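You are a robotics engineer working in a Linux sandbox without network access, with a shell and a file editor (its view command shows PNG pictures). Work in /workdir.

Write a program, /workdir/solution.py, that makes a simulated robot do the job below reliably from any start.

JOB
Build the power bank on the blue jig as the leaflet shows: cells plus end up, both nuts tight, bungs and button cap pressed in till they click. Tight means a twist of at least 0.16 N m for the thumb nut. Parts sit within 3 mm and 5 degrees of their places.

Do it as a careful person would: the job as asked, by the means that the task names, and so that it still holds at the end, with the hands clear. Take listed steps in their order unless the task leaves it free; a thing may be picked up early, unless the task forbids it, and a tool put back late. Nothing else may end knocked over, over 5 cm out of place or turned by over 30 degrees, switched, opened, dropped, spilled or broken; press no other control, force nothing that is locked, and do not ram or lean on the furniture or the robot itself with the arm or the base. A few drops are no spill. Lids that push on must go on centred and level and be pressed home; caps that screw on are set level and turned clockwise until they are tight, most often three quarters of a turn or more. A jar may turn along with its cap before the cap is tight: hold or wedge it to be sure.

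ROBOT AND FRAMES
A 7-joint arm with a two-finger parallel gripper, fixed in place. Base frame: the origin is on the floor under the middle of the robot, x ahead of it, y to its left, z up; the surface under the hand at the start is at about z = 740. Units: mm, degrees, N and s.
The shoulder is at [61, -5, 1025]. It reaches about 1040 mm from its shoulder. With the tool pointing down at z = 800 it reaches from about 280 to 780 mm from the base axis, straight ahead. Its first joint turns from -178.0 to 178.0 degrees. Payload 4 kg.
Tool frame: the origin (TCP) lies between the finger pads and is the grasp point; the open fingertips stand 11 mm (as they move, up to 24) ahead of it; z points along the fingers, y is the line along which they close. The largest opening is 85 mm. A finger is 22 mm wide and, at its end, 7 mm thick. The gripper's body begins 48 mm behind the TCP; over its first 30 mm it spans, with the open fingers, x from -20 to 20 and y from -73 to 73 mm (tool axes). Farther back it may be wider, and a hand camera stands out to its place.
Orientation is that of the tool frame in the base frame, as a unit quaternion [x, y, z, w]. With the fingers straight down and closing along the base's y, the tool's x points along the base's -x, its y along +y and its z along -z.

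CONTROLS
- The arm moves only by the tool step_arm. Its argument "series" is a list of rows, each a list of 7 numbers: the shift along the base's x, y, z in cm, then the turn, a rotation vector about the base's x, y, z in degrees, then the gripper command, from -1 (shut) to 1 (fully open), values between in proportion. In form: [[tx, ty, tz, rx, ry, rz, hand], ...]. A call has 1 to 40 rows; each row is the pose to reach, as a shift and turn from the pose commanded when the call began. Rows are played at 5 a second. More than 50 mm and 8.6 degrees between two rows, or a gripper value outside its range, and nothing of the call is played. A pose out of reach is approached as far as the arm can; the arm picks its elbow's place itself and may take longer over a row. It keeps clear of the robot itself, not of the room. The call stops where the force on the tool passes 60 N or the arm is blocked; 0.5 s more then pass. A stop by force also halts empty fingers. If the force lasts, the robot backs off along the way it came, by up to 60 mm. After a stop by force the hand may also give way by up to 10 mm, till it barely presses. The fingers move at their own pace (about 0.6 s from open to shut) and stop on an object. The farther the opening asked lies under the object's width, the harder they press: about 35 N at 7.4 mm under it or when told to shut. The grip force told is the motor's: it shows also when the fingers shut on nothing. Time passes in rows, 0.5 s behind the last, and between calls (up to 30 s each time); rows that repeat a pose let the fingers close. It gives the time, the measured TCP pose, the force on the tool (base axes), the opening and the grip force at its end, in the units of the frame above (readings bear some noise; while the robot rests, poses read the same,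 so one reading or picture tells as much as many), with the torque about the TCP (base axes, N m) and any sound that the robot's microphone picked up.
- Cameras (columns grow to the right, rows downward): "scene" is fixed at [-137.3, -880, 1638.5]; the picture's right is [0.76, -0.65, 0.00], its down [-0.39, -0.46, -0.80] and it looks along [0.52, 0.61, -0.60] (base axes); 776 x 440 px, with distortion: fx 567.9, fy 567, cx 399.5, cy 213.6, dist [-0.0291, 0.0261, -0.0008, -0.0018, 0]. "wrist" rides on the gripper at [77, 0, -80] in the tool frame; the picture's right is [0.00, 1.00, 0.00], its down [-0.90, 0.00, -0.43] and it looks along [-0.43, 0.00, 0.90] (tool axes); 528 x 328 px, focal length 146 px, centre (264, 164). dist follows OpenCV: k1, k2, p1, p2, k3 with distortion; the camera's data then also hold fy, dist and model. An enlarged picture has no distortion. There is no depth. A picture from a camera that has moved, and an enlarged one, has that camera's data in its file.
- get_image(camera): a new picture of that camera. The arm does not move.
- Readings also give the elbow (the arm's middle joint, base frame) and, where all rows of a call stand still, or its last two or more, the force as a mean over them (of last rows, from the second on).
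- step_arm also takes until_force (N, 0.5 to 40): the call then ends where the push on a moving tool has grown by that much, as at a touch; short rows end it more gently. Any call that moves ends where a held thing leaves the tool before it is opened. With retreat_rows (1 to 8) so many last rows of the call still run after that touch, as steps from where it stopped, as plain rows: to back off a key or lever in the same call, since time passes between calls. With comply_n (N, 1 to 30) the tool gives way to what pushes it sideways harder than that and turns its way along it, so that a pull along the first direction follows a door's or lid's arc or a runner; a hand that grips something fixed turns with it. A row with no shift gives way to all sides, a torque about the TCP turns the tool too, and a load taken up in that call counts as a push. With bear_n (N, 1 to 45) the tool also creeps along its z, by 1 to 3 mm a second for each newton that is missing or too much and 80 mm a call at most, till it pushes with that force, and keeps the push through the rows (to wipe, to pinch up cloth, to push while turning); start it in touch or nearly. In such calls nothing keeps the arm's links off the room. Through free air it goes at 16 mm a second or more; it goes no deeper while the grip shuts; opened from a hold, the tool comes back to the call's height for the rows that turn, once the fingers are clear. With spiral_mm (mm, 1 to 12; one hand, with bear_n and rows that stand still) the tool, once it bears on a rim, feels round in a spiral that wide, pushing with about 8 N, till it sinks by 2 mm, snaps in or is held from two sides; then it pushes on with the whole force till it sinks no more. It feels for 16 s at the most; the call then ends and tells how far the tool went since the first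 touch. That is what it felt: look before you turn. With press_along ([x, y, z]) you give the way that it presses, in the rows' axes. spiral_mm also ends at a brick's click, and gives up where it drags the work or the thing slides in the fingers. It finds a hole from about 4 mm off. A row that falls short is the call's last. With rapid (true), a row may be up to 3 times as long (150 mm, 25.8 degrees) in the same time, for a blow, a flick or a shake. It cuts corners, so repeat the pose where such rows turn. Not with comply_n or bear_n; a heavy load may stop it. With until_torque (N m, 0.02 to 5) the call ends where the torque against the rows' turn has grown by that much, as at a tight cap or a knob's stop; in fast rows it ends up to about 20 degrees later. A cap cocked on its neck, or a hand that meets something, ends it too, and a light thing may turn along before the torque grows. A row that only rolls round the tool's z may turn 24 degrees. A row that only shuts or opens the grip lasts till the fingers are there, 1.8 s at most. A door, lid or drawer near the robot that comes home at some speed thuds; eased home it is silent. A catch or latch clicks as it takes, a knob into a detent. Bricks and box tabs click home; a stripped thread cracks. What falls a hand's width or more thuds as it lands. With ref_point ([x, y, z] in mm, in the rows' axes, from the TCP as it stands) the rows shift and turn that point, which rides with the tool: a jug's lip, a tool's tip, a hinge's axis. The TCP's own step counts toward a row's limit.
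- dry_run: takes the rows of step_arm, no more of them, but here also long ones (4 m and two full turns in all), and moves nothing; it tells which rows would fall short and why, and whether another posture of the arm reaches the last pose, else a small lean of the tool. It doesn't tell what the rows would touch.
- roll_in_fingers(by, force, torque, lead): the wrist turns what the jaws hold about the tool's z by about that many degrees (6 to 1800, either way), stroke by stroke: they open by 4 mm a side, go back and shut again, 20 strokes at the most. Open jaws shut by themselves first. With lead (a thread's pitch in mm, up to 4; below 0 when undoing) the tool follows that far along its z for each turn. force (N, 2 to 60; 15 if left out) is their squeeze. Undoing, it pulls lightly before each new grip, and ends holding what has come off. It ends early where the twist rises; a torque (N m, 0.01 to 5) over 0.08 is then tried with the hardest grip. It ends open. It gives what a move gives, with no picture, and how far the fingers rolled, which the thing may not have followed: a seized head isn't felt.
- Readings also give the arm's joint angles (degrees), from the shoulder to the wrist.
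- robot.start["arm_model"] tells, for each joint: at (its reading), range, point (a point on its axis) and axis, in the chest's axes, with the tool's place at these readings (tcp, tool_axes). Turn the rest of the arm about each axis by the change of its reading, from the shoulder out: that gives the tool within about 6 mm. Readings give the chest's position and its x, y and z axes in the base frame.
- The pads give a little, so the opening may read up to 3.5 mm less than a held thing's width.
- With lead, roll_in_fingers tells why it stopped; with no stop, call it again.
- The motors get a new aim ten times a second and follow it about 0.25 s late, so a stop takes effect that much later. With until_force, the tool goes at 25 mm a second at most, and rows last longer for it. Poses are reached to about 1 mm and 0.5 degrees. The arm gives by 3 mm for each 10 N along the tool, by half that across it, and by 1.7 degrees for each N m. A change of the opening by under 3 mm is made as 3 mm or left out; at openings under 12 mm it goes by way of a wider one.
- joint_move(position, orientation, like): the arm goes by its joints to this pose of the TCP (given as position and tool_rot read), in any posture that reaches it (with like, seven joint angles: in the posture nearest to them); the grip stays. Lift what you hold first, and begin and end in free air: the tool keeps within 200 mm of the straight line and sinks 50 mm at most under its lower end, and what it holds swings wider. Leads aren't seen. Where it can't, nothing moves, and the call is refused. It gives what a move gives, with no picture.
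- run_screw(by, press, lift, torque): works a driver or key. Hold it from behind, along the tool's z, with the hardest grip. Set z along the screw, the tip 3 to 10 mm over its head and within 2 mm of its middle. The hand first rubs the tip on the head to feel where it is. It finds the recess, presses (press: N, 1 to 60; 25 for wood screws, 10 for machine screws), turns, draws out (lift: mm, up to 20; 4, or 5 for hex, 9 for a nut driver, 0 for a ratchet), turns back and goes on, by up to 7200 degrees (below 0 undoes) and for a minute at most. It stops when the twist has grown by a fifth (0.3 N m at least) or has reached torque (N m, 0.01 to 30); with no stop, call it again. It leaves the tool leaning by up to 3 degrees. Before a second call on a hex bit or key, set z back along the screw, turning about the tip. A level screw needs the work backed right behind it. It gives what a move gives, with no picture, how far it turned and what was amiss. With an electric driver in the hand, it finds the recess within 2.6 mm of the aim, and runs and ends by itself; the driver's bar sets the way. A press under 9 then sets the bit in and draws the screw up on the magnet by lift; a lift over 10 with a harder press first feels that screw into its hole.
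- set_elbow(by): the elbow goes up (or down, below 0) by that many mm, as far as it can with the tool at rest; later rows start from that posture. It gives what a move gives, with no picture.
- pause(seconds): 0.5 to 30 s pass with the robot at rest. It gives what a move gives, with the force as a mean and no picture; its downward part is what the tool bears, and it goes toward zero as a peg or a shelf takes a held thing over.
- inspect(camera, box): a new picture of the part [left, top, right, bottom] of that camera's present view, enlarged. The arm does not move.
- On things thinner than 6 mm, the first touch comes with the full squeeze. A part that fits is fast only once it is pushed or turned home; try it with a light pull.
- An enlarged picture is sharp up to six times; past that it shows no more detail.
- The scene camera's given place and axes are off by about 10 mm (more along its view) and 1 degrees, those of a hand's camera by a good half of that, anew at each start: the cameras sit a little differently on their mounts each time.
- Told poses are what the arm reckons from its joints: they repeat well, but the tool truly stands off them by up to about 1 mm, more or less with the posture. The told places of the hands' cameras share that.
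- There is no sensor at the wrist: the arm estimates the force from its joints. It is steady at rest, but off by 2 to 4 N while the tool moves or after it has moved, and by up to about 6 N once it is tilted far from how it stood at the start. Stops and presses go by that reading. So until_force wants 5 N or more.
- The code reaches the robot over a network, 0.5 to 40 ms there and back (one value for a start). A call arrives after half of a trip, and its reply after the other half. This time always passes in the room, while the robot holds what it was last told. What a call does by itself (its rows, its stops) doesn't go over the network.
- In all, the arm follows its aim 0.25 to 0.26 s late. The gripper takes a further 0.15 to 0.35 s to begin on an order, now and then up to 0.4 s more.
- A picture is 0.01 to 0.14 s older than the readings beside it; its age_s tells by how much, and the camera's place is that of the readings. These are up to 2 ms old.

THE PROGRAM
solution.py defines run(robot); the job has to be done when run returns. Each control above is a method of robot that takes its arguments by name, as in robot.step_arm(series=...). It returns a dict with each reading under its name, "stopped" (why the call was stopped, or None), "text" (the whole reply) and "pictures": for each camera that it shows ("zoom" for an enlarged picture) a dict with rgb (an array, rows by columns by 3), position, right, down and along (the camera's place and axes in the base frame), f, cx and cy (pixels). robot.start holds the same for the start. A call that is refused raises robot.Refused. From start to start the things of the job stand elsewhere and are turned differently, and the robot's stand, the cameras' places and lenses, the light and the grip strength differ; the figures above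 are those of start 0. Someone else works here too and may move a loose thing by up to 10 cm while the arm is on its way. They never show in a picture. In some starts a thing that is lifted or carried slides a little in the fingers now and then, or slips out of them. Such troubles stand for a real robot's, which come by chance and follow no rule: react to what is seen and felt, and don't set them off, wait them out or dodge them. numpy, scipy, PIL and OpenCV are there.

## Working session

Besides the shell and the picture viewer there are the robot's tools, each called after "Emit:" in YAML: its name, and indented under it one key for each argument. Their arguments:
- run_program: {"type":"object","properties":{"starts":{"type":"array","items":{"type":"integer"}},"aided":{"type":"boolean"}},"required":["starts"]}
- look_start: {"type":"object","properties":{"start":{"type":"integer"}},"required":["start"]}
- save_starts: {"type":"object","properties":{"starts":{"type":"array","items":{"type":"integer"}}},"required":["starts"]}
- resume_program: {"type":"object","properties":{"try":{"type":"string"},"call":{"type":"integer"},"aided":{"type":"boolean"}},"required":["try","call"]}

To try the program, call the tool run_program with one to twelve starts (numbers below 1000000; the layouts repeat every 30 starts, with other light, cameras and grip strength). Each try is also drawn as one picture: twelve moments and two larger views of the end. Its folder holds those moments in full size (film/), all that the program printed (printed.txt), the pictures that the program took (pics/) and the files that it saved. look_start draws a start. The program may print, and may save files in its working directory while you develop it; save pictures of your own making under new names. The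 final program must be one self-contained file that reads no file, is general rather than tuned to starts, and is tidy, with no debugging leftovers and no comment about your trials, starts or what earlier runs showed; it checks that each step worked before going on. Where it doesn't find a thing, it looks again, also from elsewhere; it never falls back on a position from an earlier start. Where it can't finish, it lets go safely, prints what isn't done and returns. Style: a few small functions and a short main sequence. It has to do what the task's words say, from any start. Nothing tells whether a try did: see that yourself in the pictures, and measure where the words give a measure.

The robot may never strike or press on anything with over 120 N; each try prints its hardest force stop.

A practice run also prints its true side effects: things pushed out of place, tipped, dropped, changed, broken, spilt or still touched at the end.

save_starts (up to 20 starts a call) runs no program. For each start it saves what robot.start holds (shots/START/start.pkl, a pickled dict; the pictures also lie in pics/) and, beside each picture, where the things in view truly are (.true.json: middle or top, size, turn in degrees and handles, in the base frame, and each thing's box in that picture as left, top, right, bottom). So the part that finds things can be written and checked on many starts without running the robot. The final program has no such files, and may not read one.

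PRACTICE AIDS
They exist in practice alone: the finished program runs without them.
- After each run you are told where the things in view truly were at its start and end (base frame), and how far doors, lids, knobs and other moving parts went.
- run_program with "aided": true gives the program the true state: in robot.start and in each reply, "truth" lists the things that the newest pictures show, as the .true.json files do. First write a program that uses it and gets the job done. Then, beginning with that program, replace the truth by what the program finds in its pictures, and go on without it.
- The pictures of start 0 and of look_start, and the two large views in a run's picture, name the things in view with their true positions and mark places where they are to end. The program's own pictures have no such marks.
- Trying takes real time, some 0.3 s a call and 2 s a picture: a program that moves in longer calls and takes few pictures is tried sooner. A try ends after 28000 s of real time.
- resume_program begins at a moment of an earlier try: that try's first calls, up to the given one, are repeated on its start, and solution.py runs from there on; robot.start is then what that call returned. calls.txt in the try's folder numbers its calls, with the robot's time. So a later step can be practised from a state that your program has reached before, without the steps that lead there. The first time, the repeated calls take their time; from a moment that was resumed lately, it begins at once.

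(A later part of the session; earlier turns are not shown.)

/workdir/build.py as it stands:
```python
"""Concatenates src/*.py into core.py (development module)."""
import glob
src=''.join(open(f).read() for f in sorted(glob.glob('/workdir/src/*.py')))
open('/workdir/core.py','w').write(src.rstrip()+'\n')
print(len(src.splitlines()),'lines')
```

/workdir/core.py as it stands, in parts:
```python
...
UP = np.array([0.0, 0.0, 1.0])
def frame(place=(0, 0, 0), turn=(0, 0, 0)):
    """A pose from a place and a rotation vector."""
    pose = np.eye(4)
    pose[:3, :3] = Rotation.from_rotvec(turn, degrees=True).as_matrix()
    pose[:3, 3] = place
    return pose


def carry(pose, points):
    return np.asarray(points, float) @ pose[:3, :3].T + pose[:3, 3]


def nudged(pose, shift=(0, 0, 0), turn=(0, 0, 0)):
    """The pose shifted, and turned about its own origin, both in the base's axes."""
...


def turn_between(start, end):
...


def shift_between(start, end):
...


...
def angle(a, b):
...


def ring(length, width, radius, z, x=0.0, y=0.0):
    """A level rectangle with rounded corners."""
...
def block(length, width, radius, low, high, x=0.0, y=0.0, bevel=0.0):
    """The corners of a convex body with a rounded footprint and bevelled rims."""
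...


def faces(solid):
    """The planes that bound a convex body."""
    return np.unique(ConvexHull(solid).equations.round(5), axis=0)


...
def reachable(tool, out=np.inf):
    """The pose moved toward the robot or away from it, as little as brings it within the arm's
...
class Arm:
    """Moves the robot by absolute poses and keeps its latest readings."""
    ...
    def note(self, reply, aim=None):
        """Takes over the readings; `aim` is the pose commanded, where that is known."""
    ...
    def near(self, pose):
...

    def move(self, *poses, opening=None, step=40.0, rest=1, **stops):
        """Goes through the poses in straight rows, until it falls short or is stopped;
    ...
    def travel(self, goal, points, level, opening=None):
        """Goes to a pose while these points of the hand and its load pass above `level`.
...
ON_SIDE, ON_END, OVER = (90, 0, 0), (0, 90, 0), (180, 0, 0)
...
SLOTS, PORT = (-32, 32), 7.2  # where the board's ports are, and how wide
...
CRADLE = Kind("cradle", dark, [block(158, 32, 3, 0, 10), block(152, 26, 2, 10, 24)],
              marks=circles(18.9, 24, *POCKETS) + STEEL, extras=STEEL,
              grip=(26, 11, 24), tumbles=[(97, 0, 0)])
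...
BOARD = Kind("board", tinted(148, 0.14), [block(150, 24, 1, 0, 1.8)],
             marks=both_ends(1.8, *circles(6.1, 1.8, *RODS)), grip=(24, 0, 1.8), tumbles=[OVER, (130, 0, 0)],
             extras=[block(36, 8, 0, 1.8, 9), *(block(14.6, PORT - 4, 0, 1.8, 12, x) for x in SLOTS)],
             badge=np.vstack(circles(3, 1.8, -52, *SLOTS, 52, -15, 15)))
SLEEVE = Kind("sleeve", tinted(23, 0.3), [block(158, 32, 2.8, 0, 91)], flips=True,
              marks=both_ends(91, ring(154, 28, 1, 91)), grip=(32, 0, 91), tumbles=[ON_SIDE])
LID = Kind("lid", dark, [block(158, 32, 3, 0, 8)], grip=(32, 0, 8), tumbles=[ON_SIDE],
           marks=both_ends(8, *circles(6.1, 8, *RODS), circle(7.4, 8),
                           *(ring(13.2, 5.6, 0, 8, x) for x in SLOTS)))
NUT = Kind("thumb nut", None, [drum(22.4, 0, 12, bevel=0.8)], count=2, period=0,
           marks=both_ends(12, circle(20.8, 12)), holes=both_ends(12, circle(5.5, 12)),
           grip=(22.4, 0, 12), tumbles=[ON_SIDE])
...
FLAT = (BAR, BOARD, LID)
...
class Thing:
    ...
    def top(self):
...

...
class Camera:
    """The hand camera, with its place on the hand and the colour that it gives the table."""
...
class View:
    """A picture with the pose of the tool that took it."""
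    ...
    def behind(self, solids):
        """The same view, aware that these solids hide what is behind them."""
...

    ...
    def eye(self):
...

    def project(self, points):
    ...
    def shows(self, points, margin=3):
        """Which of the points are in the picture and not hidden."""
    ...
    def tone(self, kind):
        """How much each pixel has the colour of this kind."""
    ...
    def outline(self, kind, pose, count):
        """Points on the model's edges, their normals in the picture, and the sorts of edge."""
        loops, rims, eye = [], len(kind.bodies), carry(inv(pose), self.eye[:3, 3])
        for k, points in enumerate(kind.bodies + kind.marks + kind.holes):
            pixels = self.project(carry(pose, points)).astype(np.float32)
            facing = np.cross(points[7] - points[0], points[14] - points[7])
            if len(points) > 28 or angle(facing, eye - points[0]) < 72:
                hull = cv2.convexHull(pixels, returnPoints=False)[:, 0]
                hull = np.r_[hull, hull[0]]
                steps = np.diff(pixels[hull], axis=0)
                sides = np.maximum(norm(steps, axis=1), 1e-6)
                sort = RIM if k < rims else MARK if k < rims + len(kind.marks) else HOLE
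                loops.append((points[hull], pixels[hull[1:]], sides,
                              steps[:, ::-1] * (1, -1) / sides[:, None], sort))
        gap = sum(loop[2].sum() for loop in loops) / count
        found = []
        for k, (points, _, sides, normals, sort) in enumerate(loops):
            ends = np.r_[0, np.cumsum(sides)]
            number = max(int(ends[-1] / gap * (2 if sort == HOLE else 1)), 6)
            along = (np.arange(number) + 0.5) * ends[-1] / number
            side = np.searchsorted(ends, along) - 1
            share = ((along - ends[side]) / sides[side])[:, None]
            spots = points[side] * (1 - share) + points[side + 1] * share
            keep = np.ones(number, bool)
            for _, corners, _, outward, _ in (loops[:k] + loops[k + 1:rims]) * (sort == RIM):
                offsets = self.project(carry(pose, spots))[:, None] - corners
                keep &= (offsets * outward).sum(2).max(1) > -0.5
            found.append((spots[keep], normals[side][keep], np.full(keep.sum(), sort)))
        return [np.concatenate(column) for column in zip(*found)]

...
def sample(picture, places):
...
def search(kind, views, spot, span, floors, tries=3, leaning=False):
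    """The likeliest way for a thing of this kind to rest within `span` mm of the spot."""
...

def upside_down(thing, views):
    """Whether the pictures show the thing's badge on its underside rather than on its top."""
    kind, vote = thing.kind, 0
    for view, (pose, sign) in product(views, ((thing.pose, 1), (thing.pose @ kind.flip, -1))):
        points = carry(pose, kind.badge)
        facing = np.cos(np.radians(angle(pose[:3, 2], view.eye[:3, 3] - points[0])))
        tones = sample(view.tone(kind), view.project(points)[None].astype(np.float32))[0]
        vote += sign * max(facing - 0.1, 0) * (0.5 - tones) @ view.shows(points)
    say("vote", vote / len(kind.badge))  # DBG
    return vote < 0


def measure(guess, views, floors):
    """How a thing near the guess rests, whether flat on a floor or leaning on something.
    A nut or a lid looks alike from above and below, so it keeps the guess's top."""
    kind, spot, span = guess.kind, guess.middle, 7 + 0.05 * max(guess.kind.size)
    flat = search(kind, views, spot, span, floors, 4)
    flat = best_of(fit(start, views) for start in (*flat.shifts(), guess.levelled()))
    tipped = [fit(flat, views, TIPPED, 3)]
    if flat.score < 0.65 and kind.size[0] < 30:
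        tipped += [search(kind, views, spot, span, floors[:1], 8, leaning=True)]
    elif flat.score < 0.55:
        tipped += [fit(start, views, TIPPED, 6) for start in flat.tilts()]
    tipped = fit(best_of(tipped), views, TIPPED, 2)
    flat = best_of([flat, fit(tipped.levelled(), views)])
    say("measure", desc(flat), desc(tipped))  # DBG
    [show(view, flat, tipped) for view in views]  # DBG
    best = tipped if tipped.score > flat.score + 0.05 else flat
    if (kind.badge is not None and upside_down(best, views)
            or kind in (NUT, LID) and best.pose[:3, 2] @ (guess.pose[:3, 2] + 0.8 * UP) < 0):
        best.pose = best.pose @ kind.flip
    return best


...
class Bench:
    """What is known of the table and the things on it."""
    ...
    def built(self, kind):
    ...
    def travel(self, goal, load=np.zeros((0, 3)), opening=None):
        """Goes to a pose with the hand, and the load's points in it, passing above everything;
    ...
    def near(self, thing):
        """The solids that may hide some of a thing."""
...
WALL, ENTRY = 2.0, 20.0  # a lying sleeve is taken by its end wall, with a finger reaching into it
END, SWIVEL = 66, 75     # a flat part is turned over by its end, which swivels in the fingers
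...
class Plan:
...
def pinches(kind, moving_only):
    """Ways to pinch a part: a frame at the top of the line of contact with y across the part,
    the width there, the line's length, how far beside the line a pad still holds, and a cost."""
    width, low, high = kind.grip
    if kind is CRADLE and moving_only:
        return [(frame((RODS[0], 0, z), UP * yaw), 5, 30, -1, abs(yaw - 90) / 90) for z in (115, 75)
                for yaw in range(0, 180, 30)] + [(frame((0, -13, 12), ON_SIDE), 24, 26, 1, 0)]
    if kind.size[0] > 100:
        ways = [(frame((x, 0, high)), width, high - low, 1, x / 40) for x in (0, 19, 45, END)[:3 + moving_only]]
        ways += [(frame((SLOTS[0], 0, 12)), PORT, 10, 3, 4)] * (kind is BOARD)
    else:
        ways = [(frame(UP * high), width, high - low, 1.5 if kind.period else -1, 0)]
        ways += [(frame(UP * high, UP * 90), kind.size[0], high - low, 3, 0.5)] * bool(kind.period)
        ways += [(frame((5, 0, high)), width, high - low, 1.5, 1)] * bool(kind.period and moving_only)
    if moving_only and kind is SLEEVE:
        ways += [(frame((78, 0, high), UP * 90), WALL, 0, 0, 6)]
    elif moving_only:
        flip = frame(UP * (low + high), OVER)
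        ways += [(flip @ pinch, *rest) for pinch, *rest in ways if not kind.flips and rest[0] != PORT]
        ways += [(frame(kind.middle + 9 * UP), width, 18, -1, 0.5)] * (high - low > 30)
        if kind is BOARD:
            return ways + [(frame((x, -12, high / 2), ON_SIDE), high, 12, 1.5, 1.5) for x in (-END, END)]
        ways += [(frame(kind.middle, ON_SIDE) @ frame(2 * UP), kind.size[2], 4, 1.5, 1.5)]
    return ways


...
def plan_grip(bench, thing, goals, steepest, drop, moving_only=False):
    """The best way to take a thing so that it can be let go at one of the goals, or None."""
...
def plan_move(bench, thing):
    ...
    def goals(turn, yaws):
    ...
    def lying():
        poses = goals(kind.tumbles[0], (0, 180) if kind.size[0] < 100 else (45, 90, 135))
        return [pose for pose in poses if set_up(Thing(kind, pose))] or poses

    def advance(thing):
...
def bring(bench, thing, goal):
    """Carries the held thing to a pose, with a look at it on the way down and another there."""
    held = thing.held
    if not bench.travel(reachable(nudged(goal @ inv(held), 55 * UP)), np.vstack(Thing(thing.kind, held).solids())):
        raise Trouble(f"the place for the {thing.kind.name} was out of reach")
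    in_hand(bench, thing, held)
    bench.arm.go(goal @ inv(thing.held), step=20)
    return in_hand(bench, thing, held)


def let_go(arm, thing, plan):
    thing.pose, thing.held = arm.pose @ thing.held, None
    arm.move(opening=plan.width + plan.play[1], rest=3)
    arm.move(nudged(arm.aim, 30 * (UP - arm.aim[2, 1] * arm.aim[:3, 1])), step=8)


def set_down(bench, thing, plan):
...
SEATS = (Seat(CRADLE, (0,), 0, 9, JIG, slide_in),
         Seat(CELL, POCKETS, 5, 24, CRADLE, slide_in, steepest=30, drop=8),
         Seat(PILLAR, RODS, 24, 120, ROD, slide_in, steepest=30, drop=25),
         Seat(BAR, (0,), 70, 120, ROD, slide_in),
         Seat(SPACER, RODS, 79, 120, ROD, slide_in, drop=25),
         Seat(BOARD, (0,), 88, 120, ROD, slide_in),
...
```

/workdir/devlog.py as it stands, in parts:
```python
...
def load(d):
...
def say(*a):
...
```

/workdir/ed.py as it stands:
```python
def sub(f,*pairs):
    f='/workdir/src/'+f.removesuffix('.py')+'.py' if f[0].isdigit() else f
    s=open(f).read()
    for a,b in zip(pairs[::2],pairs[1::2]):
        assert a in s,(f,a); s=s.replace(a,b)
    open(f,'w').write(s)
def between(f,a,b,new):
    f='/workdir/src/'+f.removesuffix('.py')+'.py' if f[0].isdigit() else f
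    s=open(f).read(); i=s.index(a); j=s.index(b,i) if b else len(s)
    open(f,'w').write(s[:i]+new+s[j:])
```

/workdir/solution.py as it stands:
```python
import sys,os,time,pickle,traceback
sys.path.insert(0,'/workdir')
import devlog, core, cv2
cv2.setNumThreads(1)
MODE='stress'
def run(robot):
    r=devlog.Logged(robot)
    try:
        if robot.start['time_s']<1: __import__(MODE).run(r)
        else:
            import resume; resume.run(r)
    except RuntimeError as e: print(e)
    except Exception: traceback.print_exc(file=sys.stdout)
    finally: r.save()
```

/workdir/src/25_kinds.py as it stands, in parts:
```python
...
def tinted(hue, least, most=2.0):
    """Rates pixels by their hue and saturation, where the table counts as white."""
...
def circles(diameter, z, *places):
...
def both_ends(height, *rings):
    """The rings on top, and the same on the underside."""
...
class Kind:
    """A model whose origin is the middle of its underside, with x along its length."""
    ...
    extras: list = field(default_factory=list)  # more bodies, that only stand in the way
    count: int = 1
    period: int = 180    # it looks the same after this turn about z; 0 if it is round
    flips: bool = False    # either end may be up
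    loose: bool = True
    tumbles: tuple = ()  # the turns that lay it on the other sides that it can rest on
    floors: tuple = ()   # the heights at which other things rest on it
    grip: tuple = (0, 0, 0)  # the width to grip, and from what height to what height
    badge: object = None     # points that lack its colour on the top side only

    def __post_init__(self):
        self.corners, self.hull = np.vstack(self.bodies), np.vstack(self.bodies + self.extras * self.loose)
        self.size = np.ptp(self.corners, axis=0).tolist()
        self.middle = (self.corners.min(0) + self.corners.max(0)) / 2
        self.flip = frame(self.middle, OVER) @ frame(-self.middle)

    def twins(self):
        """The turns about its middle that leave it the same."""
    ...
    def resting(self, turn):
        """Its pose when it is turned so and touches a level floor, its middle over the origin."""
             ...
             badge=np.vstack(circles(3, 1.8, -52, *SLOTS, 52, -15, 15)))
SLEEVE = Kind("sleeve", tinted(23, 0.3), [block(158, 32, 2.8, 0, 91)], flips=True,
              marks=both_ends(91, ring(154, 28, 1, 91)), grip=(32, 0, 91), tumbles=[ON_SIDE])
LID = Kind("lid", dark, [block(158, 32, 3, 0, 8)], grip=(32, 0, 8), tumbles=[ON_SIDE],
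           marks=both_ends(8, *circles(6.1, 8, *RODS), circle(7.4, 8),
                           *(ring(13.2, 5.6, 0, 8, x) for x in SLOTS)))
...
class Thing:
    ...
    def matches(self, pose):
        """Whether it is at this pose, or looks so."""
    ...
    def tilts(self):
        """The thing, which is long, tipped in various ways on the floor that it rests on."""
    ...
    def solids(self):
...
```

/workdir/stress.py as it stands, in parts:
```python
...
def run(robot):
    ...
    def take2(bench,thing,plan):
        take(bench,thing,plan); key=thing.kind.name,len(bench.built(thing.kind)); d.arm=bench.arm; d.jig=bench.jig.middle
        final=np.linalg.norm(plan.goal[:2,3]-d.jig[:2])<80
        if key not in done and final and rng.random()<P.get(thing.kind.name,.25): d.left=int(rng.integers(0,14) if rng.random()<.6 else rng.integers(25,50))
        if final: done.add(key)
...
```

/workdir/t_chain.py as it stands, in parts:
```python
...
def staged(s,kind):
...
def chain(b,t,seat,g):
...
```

View /tmp/m.png

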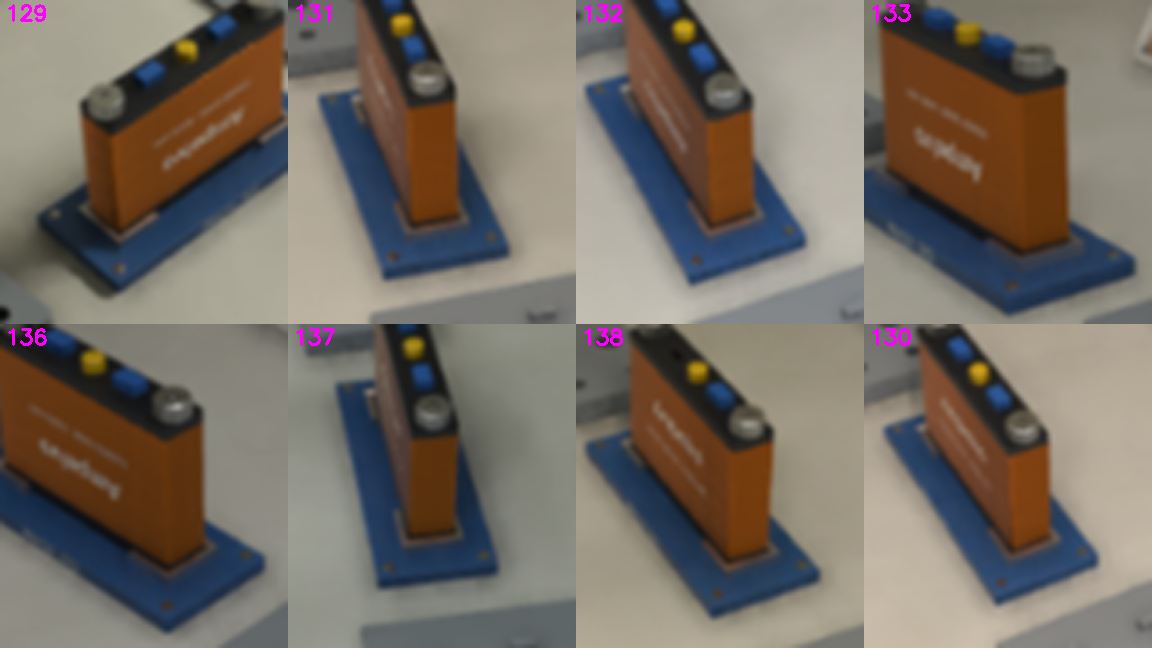

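```bash
cd /workdir && cat > /tmp/e4.py <<'EOF'
import sys; sys.path.insert(0,'/workdir')
from ed import sub, between
sub('25_kinds','''SLEEVE = Kind("sleeve", tinted(23, 0.3), [block(158, 32, 2.8, 0, 91)], flips=True,
              marks=both_ends(91, ring(154, 28, 1, 91)), grip=(32, 0, 91), tumbles=[ON_SIDE])
''','''SLEEVE = Kind("sleeve", tinted(23, 0.3), [block(158, 32, 2.8, 0, 91)],
              marks=both_ends(91, ring(154, 28, 1, 91)), grip=(32, 0, 91), tumbles=[ON_SIDE],
              badge=carry(frame(54.5 * UP, ON_SIDE), np.vstack(circles(3, 16, *range(-33, 34, 6)))))
''','''    badge: object = None     # points that lack its colour on the top side only
''','''    badge: object = None     # points that lack its colour, but only when it is the right way up
''')
sub('10_geom','''def faces(solid):''','''def facing(outline, eye):
    """How squarely a flat outline faces the eye: 1 head on, below 0 from behind."""
    normal, sight = np.cross(outline[7] - outline[0], outline[14] - outline[7]), eye - outline[0]
    return normal @ sight / norm(normal) / norm(sight)


def faces(solid):''')
sub('30_view','''            facing = np.cross(points[7] - points[0], points[14] - points[7])
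            if len(points) > 28 or angle(facing, eye - points[0]) < 72:
''','''            if len(points) > 28 or facing(points, eye) > 0.31:
''')
between('40_find','def upside_down(','def measure(','''def upside_down(thing, views):
    """Whether the pictures show the thing's badge where it would be with the thing turned over."""
    kind, vote = thing.kind, 0
    for view, spin, (flip, sign) in product(views, (0, 180), ((np.eye(4), 1), (kind.flip, -1))):
        points = carry(thing.pose @ flip @ frame(turn=UP * spin), kind.badge)
        tones = sample(view.tone(kind), view.project(points)[None].astype(np.float32))[0]
        vote += sign * max(facing(points, view.eye[:3, 3]) - 0.1, 0) * (0.5 - tones) @ view.shows(points)
    say("vote", vote / len(kind.badge))  # DBG
    return vote < 0


''')
EOF
python /tmp/e4.py && python build.py && cat > t_print.py <<'EOF'
import sys,glob,re,pickle,types; sys.path.insert(0,'/workdir')
import numpy as np, core as C, off, cv2
from devlog import desc
out=[]
for d in sorted(glob.glob('/workdir/runs/030_*')+glob.glob('/workdir/runs/02[678]_*')):
    T=open(d+'/trace.txt').read()
    M=[(int(m[1]),[float(v) for v in m.groups()[1:]]) for m in re.finditer(r'\[(\d+)\] measure sleeve\(([-\d.]+),([-\d.]+),([-\d.]+) y([-\d.]+) t([-\d.]+) s([\d.]+)',T)]
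    if not M: continue
    L=pickle.load(open(d+'/log.pkl','rb')); D=pickle.load(open(d+'/checkpoints.pkl','rb'))
    for n,(x,y,z,yaw,t,s) in M:
        S=D[max(k for k in D if k<=n)]
        arm=C.Arm(types.SimpleNamespace(start=L[0][2])); cam=C.Camera(arm); cam.mount,cam.white=S['mount'],S['white']; V=[]
        for i in range(max(1,n-25),n+1):
            nm,kw,r=L[i]
            if 'position' in r: arm.note(r)
            if 'zoom' in r['pictures']: V.append((arm.pose,arm.opening,{**r['pictures']['zoom'],'rgb':cv2.imdecode(r['pictures']['zoom']['rgb'],1)}))
        things=[(k,p,sc,zz) for k,p,sc,zz in S['things']]
        out.append((d.split('/')[-1],n,(x,y,z,yaw,t,s),V[-3:],S))
pickle.dump(out,open('/tmp/sleeves.pkl','wb')); print(len(out))
EOF
python t_print.py; for s in 131 137; do sed -n '/===== sleeve/,/===== lid/p' runs/030_start$s/trace.txt | grep "measure\|plan\|TROU\|lower" | cut -c1-110 | tail -16; echo; done
```

```text
1656 lines
93
[546] measure sleeve(427.4,-310.0,756.1 y49.7 t90.0 s0.80) sleeve(427.4,-310.0,756.1 y49.7 t90.0 s0.80)
[548] lower [0] end [-0.06, -0.18, -0.31] False [0.5, -0.5, 1.0] [-0.03, 0.25, -0.07] 0.0
[556] measure sleeve(403.8,-295.4,756.0 y51.6 t90.1 s0.78) sleeve(403.8,-295.4,756.0 y51.6 t90.1 s0.78)
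[558] lower [0] end [0.42, 0.08, 0.59] False [0.0, -1.1, 0.4] [0.12, 0.1, 0.01] 0.0
[566] measure sleeve(381.8,-272.6,756.0 y48.6 t90.1 s0.79) sleeve(381.8,-272.6,756.0 y48.6 t90.1 s0.78)
[568] lower [0] end [-0.25, -0.07, 0.49] False [0.2, -0.1, -1.0] [-0.09, 0.04, -0.07] 0.0
[580] measure sleeve(376.0,-260.9,755.8 y45.2 t90.1 s0.81) sleeve(375.9,-261.0,755.9 y45.2 t90.1 s0.80)
[582] lower [0] end [0.07, 0.38, -0.11] False [0.5, -1.1, 0.4] [0.0, 0.1, -0.07] 0.0
[590] measure sleeve(369.1,-249.0,756.1 y42.5 t90.1 s0.80) sleeve(369.1,-249.0,756.2 y42.5 t90.1 s0.80)
[590] plan 10.28 2.0 [11, 11] drop 0 tool z [-0.48, 0.52, -0.71] [0.12, 0.7, -0.71] held [-67.16, -78.0, 103.7
[594] lower [0] end [0.21, -0.1, -0.19] False [1.2, -2.6, -0.7] [0.02, 0.16, -0.06] 13.0
[609] lower [1, -6] end [-0.26, 0.38, -4.18] True [1.1, -2.9, -2.4] [0.3, 0.04, -0.08] 2.5
[622] measure sleeve(349.1,344.8,785.4 y170.1 t0.1 s0.71) sleeve(349.2,344.8,785.4 y170.1 t0.1 s0.71)
[622] plan 1.75 32 [11, 11] drop 0 tool z [-0.0, -0.0, -1.0] [0.0, 0.0, -1.0] held [0.0, -0.0, 93.72]
[626] lower [0] end [0.26, -0.04, 0.31] False [0.5, -0.1, -0.3] [0.07, 0.16, -0.05] 42.8
[635] lower [110, -3] end [0.41, 0.44, -0.72] False [0.1, 0.1, 3.1] [-0.07, 0.08, -0.06] 32.0

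[394] measure sleeve(654.1,268.5,785.0 y51.2 t0.1 s0.13) sleeve(653.2,275.5,795.7 y55.5 t9.2 s0.16)
[401] measure sleeve(706.4,167.2,755.9 y49.6 t90.5 s0.23) sleeve(706.4,167.2,755.9 y49.6 t90.5 s0.24)
[407] measure sleeve(733.4,99.6,755.9 y139.6 t90.0 s0.29) sleeve(734.1,99.0,755.8 y139.6 t90.0 s0.29)
[449] measure sleeve(708.8,120.5,756.0 y139.6 t90.0 s0.78) sleeve(708.8,120.5,756.0 y139.6 t90.0 s0.78)
[449] plan 8.73 2.0 [11, 11] drop 0 tool z [0.46, 0.54, -0.71] [-0.29, 0.64, -0.71] held [67.16, -78.0, 103.75
[458] lower [0] end [0.52, -0.13, 0.16] False [0.3, 1.8, -0.5] [-0.23, 0.04, -0.09] 13.2
[463] TROUBLE stopped in row 5: the held thing left the tool
[476] measure sleeve(713.1,117.8,756.0 y153.9 t90.0 s0.75) sleeve(713.1,117.8,756.0 y153.9 t90.0 s0.75)
[476] plan 8.52 2.0 [11, 11] drop 0 tool z [0.31, 0.64, -0.71] [-0.29, 0.64, -0.71] held [67.16, -78.0, 103.75
[481] lower [0] end [0.23, -0.11, 0.2] False [0.4, 1.5, -0.3] [-0.22, 0.18, 0.07] 12.7
[491] lower [1, -6] end [0.3, -0.3, -5.91] False [0.0, 1.3, -2.2] [0.16, 0.42, 0.19] 2.4
[500] measure sleeve(366.4,-219.9,785.4 y24.8 t0.1 s0.75) sleeve(366.4,-219.9,785.4 y24.8 t0.1 s0.75)
[500] plan 1.82 32 [11, 11] drop 0 tool z [0.0, -0.0, -1.0] [0.0, -0.0, -1.0] held [0.0, -0.0, 93.72]
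[504] lower [0] end [-0.08, -0.09, -0.7] False [-0.5, 0.7, -1.6] [-0.18, 0.04, 0.15] 42.8
[512] lower [110, -3] end [-0.06, 0.5, 76.01] True [0.5, 0.1, -2.8] [0.0, 0.18, 0.02] 32.1
[513] lower [-3] end [0.3, -1.0, -0.89] False [-0.7, -0.7, 1.3] [-0.12, 0.08, 0.15] 32.1
```

```bash
cd /workdir && cat > t_print2.py <<'EOF'
import sys,pickle,types; sys.path.insert(0,'/workdir')
import numpy as np, core as C, cv2, off
votes=[]; C.say=lambda *a: votes.append(a[1]) if a[0]=='vote' else None
rows=[]
for run,n,(x,y,z,yaw,t,s),V,S in pickle.load(open('/tmp/sleeves.pkl','rb')):
    if s<0.4: continue
    arm=types.SimpleNamespace(); cam=C.Camera(arm); cam.mount,cam.white=S['mount'],S['white']; views=[]
    for pose,op,pic in V: arm.pose,arm.opening=pose,op; views.append(C.View(cam,pic))
    th=C.Thing(C.SLEEVE,C.frame((x,y,z),(0,0,yaw))@C.frame(turn=(90*(45<t<135),0,0))@C.frame(-C.SLEEVE.middle))
    b=C.Bench(arm); b.things=[C.Thing(off.KINDS[k],p,sc,zz) for k,p,sc,zz in S['things'] if k!='sleeve']
    views=[v.behind(b.near(th)) for v in views]
    C.upside_down(th,views); rows.append((run[:3]+'_'+run[9:],n,int(t),round(float(votes[-1]),2)))
first={}
for r in rows: first.setdefault(r[0],r)
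print('first',sorted(r[3] for r in first.values()))
print('later',[r for r in rows if first[r[0]] is not r])
EOF
python t_print2.py
```

```text
first [0.24, 0.26, 0.27, 0.29, 0.3, 0.3, 0.31, 0.31, 0.31, 0.31, 0.33, 0.34, 0.34, 0.35, 0.37, 0.37, 0.39, 0.39, 0.41, 0.42, 0.43, 0.46, 0.48, 0.48, 0.49, 0.5, 0.5, 0.5, 0.51, 0.51, 0.52, 0.52, 0.52, 0.53, 0.53, 0.54, 0.54, 0.54, 0.55, 0.55, 0.56, 0.56, 0.61]
later [('027_103', 483, 0, 0.5), ('027_104', 553, 0, 0.21), ('027_105', 560, 0, 0.57), ('027_107', 539, 0, 0.48), ('027_109', 506, 0, 0.04), ('028_74', 384, 0, 0.25), ('028_93', 505, 0, 0.1), ('028_93', 637, 89, 1.39), ('028_93', 664, 89, 1.4), ('028_93', 692, 0, 0.52), ('030_129', 651, 0, 0.56), ('030_129', 673, 90, 1.1), ('030_129', 697, 0, -0.22), ('030_131', 524, 0, 0.0), ('030_131', 546, 90, 0.9), ('030_131', 556, 90, 0.92), ('030_131', 566, 90, 0.95), ('030_131', 580, 90, 0.96), ('030_131', 590, 90, 0.96), ('030_131', 622, 0, 0.26), ('030_132', 515, 90, 1.21), ('030_132', 542, 0, -0.19), ('030_133', 629, 90, 1.07), ('030_133', 666, 0, -0.23), ('030_134', 585, 0, 0.2), ('030_136', 605, 90, 1.01), ('030_136', 633, 0, -0.23), ('030_137', 449, 90, -1.07), ('030_137', 476, 90, -1.06), ('030_137', 500, 0, 0.19), ('030_138', 582, 0, 0.0)]
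```

```bash
cd /workdir && cat > /tmp/e5.py <<'EOF'
import sys; sys.path.insert(0,'/workdir')
from ed import sub, between
between('40_find','def upside_down(','def measure(','''def right_way_up(thing, views):
    """Above 0 if the pictures show the thing's badge where its pose has it, below 0 if they show it
    where it would be with the thing turned over."""
    kind, vote = thing.kind, 0
    for view, spin, (flip, sign) in product(views, (0, 180), ((np.eye(4), 1), (kind.flip, -1))):
        points = carry(thing.pose @ flip @ frame(turn=UP * spin), kind.badge)
        tones = sample(view.tone(kind), view.project(points)[None].astype(np.float32))[0]
        vote += sign * max(facing(points, view.eye[:3, 3]) - 0.1, 0) * (0.5 - tones) @ view.shows(points)
    say("vote", vote / len(kind.badge))  # DBG
    return vote / len(kind.badge)


''')
sub('40_find','''    A nut or a lid looks alike from above and below, so it keeps the guess's top."""''','''    Where the pictures don't tell its top from its underside, it keeps those of the guess."""''',
'''    if (kind.badge is not None and upside_down(best, views)
            or kind in (NUT, LID) and best.pose[:3, 2] @ (guess.pose[:3, 2] + 0.8 * UP) < 0):
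        best.pose = best.pose @ kind.flip
''','''    belief = 0.03 * best.pose[:3, 2] @ (guess.pose[:3, 2] + 0.8 * UP)
    if kind in (NUT, LID) and belief < 0 or kind.badge is not None and belief + right_way_up(best, views) < 0:
        best.pose = best.pose @ kind.flip
''')
sub('60_plan','''    if moving_only and kind is SLEEVE:
        ways += [(frame((78, 0, high), UP * 90), WALL, 0, 0, 6)]
    elif moving_only:
        flip = frame(UP * (low + high), OVER)
        ways += [(flip @ pinch, *rest) for pinch, *rest in ways if not kind.flips and rest[0] != PORT]
        ways += [(frame(kind.middle + 9 * UP), width, 18, -1, 0.5)] * (high - low > 30)
        if kind is BOARD:
            return ways + [(frame((x, -12, high / 2), ON_SIDE), high, 12, 1.5, 1.5) for x in (-END, END)]
        ways += [(frame(kind.middle, ON_SIDE) @ frame(2 * UP), kind.size[2], 4, 1.5, 1.5)]
    return ways
''','''    if not moving_only:
        return ways
    ways += [(frame((78, 0, high), UP * 90), WALL, 0, 0, 6)] * (kind is SLEEVE)
    flip = frame(UP * (low + high), OVER)
    ways += [(flip @ pinch, *rest) for pinch, *rest in ways if not kind.flips and rest[0] != PORT]
    if kind is BOARD:
        ways += [(frame((x, -12, high / 2), ON_SIDE), high, 12, 1.5, 1.5) for x in (-END, END)]
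    elif kind is not SLEEVE:
        ways += [(frame(kind.middle + 9 * UP), width, 18, -1, 0.5)] * (high - low > 30)
        ways += [(frame(kind.middle, ON_SIDE) @ frame(2 * UP), kind.size[2], 4, 1.5, 1.5)]
    return ways
''','(0, 180) if kind.size[0] < 100 else (45, 90, 135))','(45, 90, 135) if kind in (CRADLE, *FLAT) else (0, 180))')
sub('70_work','''    arm.move(opening=plan.width + plan.play[1], rest=3)
''','''    arm.move(opening=plan.width + plan.play[1], rest=3)
    if plan.width == WALL:
        arm.move(arm.aim @ frame(-UP * ENTRY), step=5)
''')
EOF
python /tmp/e5.py && python build.py && cat t_chain.py; grep -h "vote" runs/030_*/trace.txt | awk '{print $3}' | sort -n | awk '{a[NR]=$1} END{print NR; for(i=1;i<=NR;i++) if (a[i]>-0.15&&a[i]<0.15) printf "%s ",a[i]}'
```

```text
1660 lines
"""Random drops near the jig; follows the chain of plans."""
from t_plan import *
from numpy.linalg import inv
def staged(s,kind):
    b=benches(s); base=b.jig.pose@C.frame((0,0,12)); b.jig.seated=True
    for seat in C.SEATS:
        L=[t for t in b.loose(C.SHOULDER) if t.kind is seat.kind]
        n=len(seat.places) if seat.kind is not kind else len(seat.places)//2
        for t,x in zip(L[:n],seat.places): t.pose=base@C.frame((x,0,seat.level)); t.seated=True
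        if seat.kind is kind: return b,L[-1],seat,base@C.frame((seat.places[n],0,seat.level))
def dropped(b,t,rng,R,tight):
    kind=t.kind; rel=b.relief(0,t); wide=b.relief(8,t)
    while True:
        rest=kind.rests()[rng.integers(len(kind.rests()))][0]
        if kind in (C.BUNG,C.CAP,C.CELL,C.PILLAR) and rest[2,2]>.9 and rng.random()<.8: continue
        p=b.jig.middle+np.r_[rng.uniform(-R,R,2)*(1,1.4),0]; p[2]=b.table
        P=C.frame(p,C.UP*rng.uniform(0,360))@rest; pts=C.carry(P,kind.corners); m=pts.mean(0)
        pts=np.vstack([m+(pts-m)*f for f in np.linspace(0,1,12)]); h=rel.depth(pts*(1,1,0))
        if np.ptp(h)<1 and h.max()<b.table+26 and (not tight or wide.depth(pts*(1,1,0)).max()>h.max()+3):
            t.pose=C.nudged(P,C.UP*(h.max()-b.table)); return
def chain(b,t,seat,g):
    o=[]
    for k in range(7):
        p=C.plan_grip(b,t,[g],seat.steepest,seat.drop)
        if p: return True,o+[f'IN{p.cost:.0f}']
        for other in b.loose(t.middle):
            if other.gap(t.middle)<35+other.top-b.table:
                m=C.plan_move(b,other)
                if m:
                    flat=m.goal@inv(C.PIVOT); other.pose=m.goal
                    if other.kind in C.FLAT and flat[2,2]>.99: other.pose=flat
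                    elif other.kind in C.FLAT and .5<m.goal[2,2]<.7: other.pose=C.frame(np.r_[other.middle[:2],b.table],C.UP*C.heading(m.goal[:3,0]))
                    o+=[('' if other is t else other.kind.name[-4:])+f'mv{m.cost:.0f}>t{C.angle(m.goal[:3,2],C.UP):.0f}']; break
        else:
            try: tool,way=C.plan_shove(b,t)
            except C.Trouble: return False,o+['NOWAY']
            t.pose=C.nudged(t.pose,way*(1-6/norm(way))); pts=C.carry(t.pose,t.kind.corners); t.pose[2,3]+=b.relief(0,t).depth(pts).max(); o+=['shove']
    return False,o
def one(a):
    name,seed,tight=a; cv2.setNumThreads(1); kind=KINDS[name]; rng=np.random.default_rng(seed); s=[0,1,2,3,4,5,6,7,9,11,13,14,16,18][seed%14]
    b,t,seat,g=staged(s,kind); dropped(b,t,rng,160,tight); d=f'{name[-6:]} #{seed} ({t.middle[0]-b.jig.middle[0]:.0f},{t.middle[1]-b.jig.middle[1]:.0f},{t.bottom-b.table:.0f}) t{C.angle(t.pose[:3,2],C.UP):.0f}'
    t0=time.time(); ok,o=chain(b,t,seat,g)
    return ok,len(o),f"{d} {' '.join(o)} {time.time()-t0:.0f}s"
if __name__=='__main__':
    from multiprocessing import Pool
    names=[k for k in KINDS if any(k.endswith(a) for a in sys.argv[1].split(','))]; seeds=eval(sys.argv[2]); R=[]
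    for ok,n,o in Pool(2).imap(one,[(k,s,int(sys.argv[3])) for k in names for s in seeds]):
        R.append(ok)
        if not ok or n>int(sys.argv[4]): print('  ' if ok else 'XX',o,flush=True)
    print(sum(R),'of',len(R))
141
-0.05 0.0 0.0 0.0 0.01 0.09 
```

```bash
cd /workdir && time python t_chain.py sleeve "range(24)" 0 0; grep "vote" runs/030_*/trace.txt | awk '$3>-0.1&&$3<0.1' | while read l; do f=${l%%:*}; n=$(echo $l | sed 's/.*\[\([0-9]*\)\].*/\1/'); grep "^\[$n\] measure" $f | cut -c1-70; done
```

```text
   sleeve #0 (-159,160,0) t90 mv9>t0 IN2 1s
   sleeve #1 (150,7,-0) t90 mv9>t90 mv10>t0 IN2 5s
   sleeve #2 (-112,-30,0) t0 IN2 0s
   sleeve #3 (-130,-30,-0) t0 IN2 0s
   sleeve #4 (-103,49,-0) t90 shove shove shove mv9>t90 mv9>t0 IN2 20s
   sleeve #5 (-143,-52,0) t90 mv10>t0 IN2 1s
   sleeve #6 (156,59,-0) t90 mv9>t0 IN2 1s
   sleeve #7 (127,124,0) t90 mv10>t90 mv9>t0 IN2 5s
   sleeve #8 (-126,-9,0) t0 IN2 0s
   sleeve #9 (-151,-28,0) t90 mv11>t0 IN2 1s
   sleeve #10 (118,45,-0) t0 IN2 0s
   sleeve #11 (143,55,-0) t90 mv9>t90 mv10>t0 IN2 5s
   sleeve #12 (140,67,0) t90 mv9>t0 IN2 1s
   sleeve #13 (114,139,0) t90 shove shove shove mv10>t90 mv10>t0 IN2 20s
   sleeve #14 (151,-90,0) t0 IN2 0s
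   sleeve #15 (-14,213,-0) t0 IN2 0s
   sleeve #16 (-146,135,0) t0 IN2 0s
   sleeve #17 (-148,30,-0) t90 mv9>t0 IN2 1s
   sleeve #18 (150,29,-0) t0 IN2 0s
   sleeve #19 (47,187,0) t90 mv10>t0 IN2 1s
   sleeve #20 (-125,-31,-0) t0 IN2 0s
   sleeve #21 (147,79,0) t90 mv9>t90 mv9>t0 IN2 5s
   sleeve #22 (-144,25,0) t0 IN2 0s
   sleeve #23 (-156,147,0) t90 mv9>t90 mv9>t0 IN2 5s
24 of 24
[217] measure cell(481.3,130.6,750.4 y-91.2 t90.1 s0.29) cell(480.9,13
[176] measure cell(599.6,227.1,749.2 y75.1 t90.7 s0.62) cell(599.6,227
[183] measure cell(546.6,101.3,783.9 y-4.3 t0.5 s0.40) cell(546.5,97.0
[121] measure cell(454.6,-103.2,749.7 y-103.0 t90.0 s0.73) cell(454.6,
[295] measure cell(546.2,-64.5,783.4 y11.5 t0.1 s0.31) cell(546.1,-64.
[307] measure cell(631.1,-31.6,750.1 y-85.4 t90.1 s0.68) cell(631.1,-3
real	0m44.324s
user	1m20.725s
sys	0m2.747s
```

```bash
cd /workdir && cat > /tmp/e6.py <<'EOF'
import sys; sys.path.insert(0,'/workdir')
from ed import sub, between
sub('70_work','''        print("Done.")
    except (Trouble, robot.Refused) as trouble:
        print("Not done:", trouble)
''','''        print("The power bank is built.")
    except (Trouble, robot.Refused) as trouble:
        missing = [seat.kind.name for seat in SEATS if len(bench.built(seat.kind)) < len(seat.places)]
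        print(f"Not done: {trouble}. Still missing: {', '.join(missing)}.")
''')
EOF
python /tmp/e6.py; python build.py
cat > mkfinal.py <<'EOF'
"""Makes the self-contained program from src/*.py and checks it for unused names."""
import glob,ast,re,sys
src=''.join(l for f in sorted(glob.glob('/workdir/src/*.py')) for l in open(f) if '# DBG' not in l).rstrip()+'\n'
open('/workdir/final.py','w').write(src); T=ast.parse(src); L=src.splitlines()
print(len(L),'lines; longer than 110:',[i+1 for i,l in enumerate(L) if len(l)>110])
words=re.findall(r'\w+',src)
for n in ast.walk(T):
    if isinstance(n,ast.FunctionDef):
        used={m.id for m in ast.walk(n) if isinstance(m,ast.Name) and isinstance(m.ctx,ast.Load)}
        for m in ast.walk(n):
            if isinstance(m,ast.Name) and isinstance(m.ctx,ast.Store) and m.id not in used and m.id!='_': print('unused local',n.name,m.id)
        for a in n.args.args:
            if a.arg not in used and a.arg!='self': print('unused arg',n.name,a.arg)
        if n.end_lineno-n.lineno>34: print('long',n.name,n.end_lineno-n.lineno)
    names=[n.name] if isinstance(n,(ast.FunctionDef,ast.ClassDef)) else [a.asname or a.name for a in n.names] if isinstance(n,(ast.Import,ast.ImportFrom)) else [n.id] if isinstance(n,ast.Name) and isinstance(n.ctx,ast.Store) else [n.attr] if isinstance(n,ast.Attribute) and isinstance(n.ctx,ast.Store) else []
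    for a in names:
        if words.count(a)<2 and not a.startswith('__') and a!='run': print('once',a)
for w in ('say','show','desc','checkpoint','devlog','open'):
    if re.search(r'\b'+w+r'\(',src): print('leftover',w)
EOF
python mkfinal.py; cat > /tmp/ud.py <<'EOF'
import sys; sys.path.insert(0,'/workdir')
from t_chain import *
for s in (0,3,5,9):
    b,t,seat,g=staged(s,C.SLEEVE); t.pose=t.pose@C.SLEEVE.flip; print(s,chain(b,t,seat,g))
EOF
python /tmp/ud.py
```

```text
1661 lines
1630 lines; longer than 110: [486, 495, 1121, 1189, 1224, 1232, 1248, 1263, 1342, 1442]
unused local scan score
unused local scan score
unused local spots layer
unused local spots layer
unused arg press_in plan
0 (True, ['mv10>t90', 'mv10>t0', 'IN2'])
3 (True, ['mv9>t90', 'mv10>t0', 'IN2'])
5 (True, ['mv10>t90', 'mv11>t0', 'IN2'])
9 (True, ['mv3>t180', 'mv9>t90', 'mv10>t0', 'IN2'])
```

```bash
cd /workdir && cat > /tmp/e7.py <<'EOF'
import sys; sys.path.insert(0,'/workdir')
from ed import sub, between
sub('25_kinds','''        return any(norm(shift_between(self.pose @ twin, pose)) < 2.5 and norm(turn_between(self.pose @ twin, pose)) < 9
                   for twin in self.kind.twins())
''','''        return any(norm(shift_between(twin, pose)) < 2.5 and norm(turn_between(twin, pose)) < 9
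                   for twin in self.pose @ self.kind.twins())
''','''        return Thing(self.kind, nudged(self.pose @ frame(self.kind.middle), turn=turn) @ frame(-self.kind.middle))
''','''        return self.turned(turn)
''','''    def levelled(self):''','''    def turned(self, turn):
        return Thing(self.kind, frame(self.middle, turn) @ frame(-self.middle) @ self.pose)

    def levelled(self):''','''            turn = roll * along + pitch * np.cross(UP, along)
            thing = Thing(self.kind, frame(self.middle, turn) @ frame(-self.middle) @ self.pose)
''','''            thing = self.turned(roll * along + pitch * np.cross(UP, along))
''')
sub('60_plan','''        ways = [(frame((x, 0, high)), width, high - low, 1, x / 40) for x in (0, 19, 45, END)[:3 + moving_only]]
''','''        ways = [(frame((x, 0, high)), width, high - low, 1, x / 40) for x in [0, 19, 45] + [END] * moving_only]
'''.replace('''x / 40) for x in''','''x / 40)
                for x in'''),
'''    own = [carry(thing.pose, kind.middle + slim * (body - kind.middle)) for body in kind.bodies if kind is not BOARD]
''','''    own = [carry(thing.pose, kind.middle + slim * (body - kind.middle))
           for body in kind.bodies if kind is not BOARD]
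''','''        return plan_grip(bench, thing, [goal @ PIVOT for goal in goals((0, 0, 0), range(0, 360, 20))], 90, 20, True)
''','''        on_end = [goal @ PIVOT for goal in goals((0, 0, 0), range(0, 360, 20))]
        return plan_grip(bench, thing, on_end, 90, 20, True)
''','''    return plan and next(filter(None, better), plan)
''','''    return plan and next(filter(None, better), plan)
''')
EOF
python /tmp/e7.py; python mkfinal.py | head -1; awk 'length>110{print FNR": "$0}' final.py
```

```text
1635 lines; longer than 110: [1228, 1253, 1268, 1347, 1447]
1228:         return [frame(spot, UP * (bearing(spot) + yaw)) @ kind.resting(turn) for spot in spots for yaw in yaws]
1253:     better = (plan_grip(bench, thing, [goal], 90, 3, True) for goal in same_side if advance(Thing(kind, goal)))
1268:         tool = nudged(tool, way * (min(points @ way) - max(tips @ way) - 6) + UP * (thing.bottom - min(tips[:, 2])))
1347:     if not bench.travel(reachable(nudged(goal @ inv(held), 55 * UP)), np.vstack(Thing(thing.kind, held).solids())):
1447:     hiders = thing.solids() + [solid for other in bench.built(LID) + bench.built(SLEEVE) for solid in other.solids()]
```

```bash
cd /workdir && cat > /tmp/e8.py <<'EOF'
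import sys; sys.path.insert(0,'/workdir')
from ed import sub, between
sub('60_plan','''@ kind.resting(turn) for spot in spots for yaw in yaws]
''','''@ kind.resting(turn)
                for spot in spots for yaw in yaws]
''','''    better = (plan_grip(bench, thing, [goal], 90, 3, True) for goal in same_side if advance(Thing(kind, goal)))
''','''    better = (plan_grip(bench, thing, [goal], 90, 3, True)
              for goal in same_side if advance(Thing(kind, goal)))
''','''        tool = nudged(tool, way * (min(points @ way) - max(tips @ way) - 6) + UP * (thing.bottom - min(tips[:, 2])))
''','''        tool = nudged(tool, way * (min(points @ way) - max(tips @ way) - 6)
                      + UP * (thing.bottom - min(tips[:, 2])))
''')
sub('70_work','''    held = thing.held
    if not bench.travel(reachable(nudged(goal @ inv(held), 55 * UP)), np.vstack(Thing(thing.kind, held).solids())):
''','''    held, load = thing.held, np.vstack(Thing(thing.kind, thing.held).solids())
    if not bench.travel(reachable(nudged(goal @ inv(held), 55 * UP)), load):
''','''    hiders = thing.solids() + [solid for other in bench.built(LID) + bench.built(SLEEVE) for solid in other.solids()]
''','''    hiders = [solid for other in (thing, *bench.built(LID), *bench.built(SLEEVE)) for solid in other.solids()]
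''')
s=open('/workdir/stress.py').read()
import re
s=re.sub(r'P=dict.*\n',"P=dict(sleeve=1,lid=.3)\n",s,1).replace('P.get(thing.kind.name,.25)','P.get(thing.kind.name,.04)')
open('/workdir/stress.py','w').write(s)
EOF
cp stress.py old/stress_030.py; python /tmp/e8.py; python build.py; python mkfinal.py | head -1; python - <<'EOF'
import sys; sys.path.insert(0,'/workdir')
import numpy as np, core as C, importlib.util
sp=importlib.util.spec_from_file_location('o','/tmp/old.py')
import glob
open('/tmp/old.py','w').write(''.join(open(f).read() for f in sorted(glob.glob('/workdir/old/src_029/*.py'))))
sys.path.insert(0,'/tmp'); import old as _; 
EOF
cp /tmp/old.py /tmp/oldcore.py; python - <<'EOF'
import sys; sys.path.insert(0,'/workdir'); sys.path.insert(0,'/tmp')
import numpy as np, core as C, oldcore as O
rng=np.random.default_rng(0)
for k in ('BAR','CELL','BUNG'):
    P=C.frame(rng.normal(0,100,3),rng.normal(0,40,3)); a,b=C.Thing(getattr(C,k),P),O.Thing(getattr(O,k),P)
    print(abs(a.levelled().pose-b.levelled().pose).max(),max(abs(x.pose-y.pose).max() for x,y in zip(a.tilts(),b.tilts())),a.matches(P@C.frame(turn=(0,0,180))),a.matches(P@a.kind.flip))
EOF
python t_chain.py "bung,cell,lid,bar" "range(3)" 1 5; grep -n "^MODE" solution.py
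```

```text
1669 lines
1638 lines; longer than 110: []
7.105427357601002e-15 0.0 True False
0.0 0.0 True False
3.552713678800501e-15 0.0 True False
12 of 12
5:MODE='stress'
/tmp/e8.py:22: DeprecationWarning: 'count' is passed as positional argument
  s=re.sub(r'P=dict.*\n',"P=dict(sleeve=1,lid=.3)\n",s,1).replace('P.get(thing.kind.name,.25)','P.get(thing.kind.name,.04)')
```

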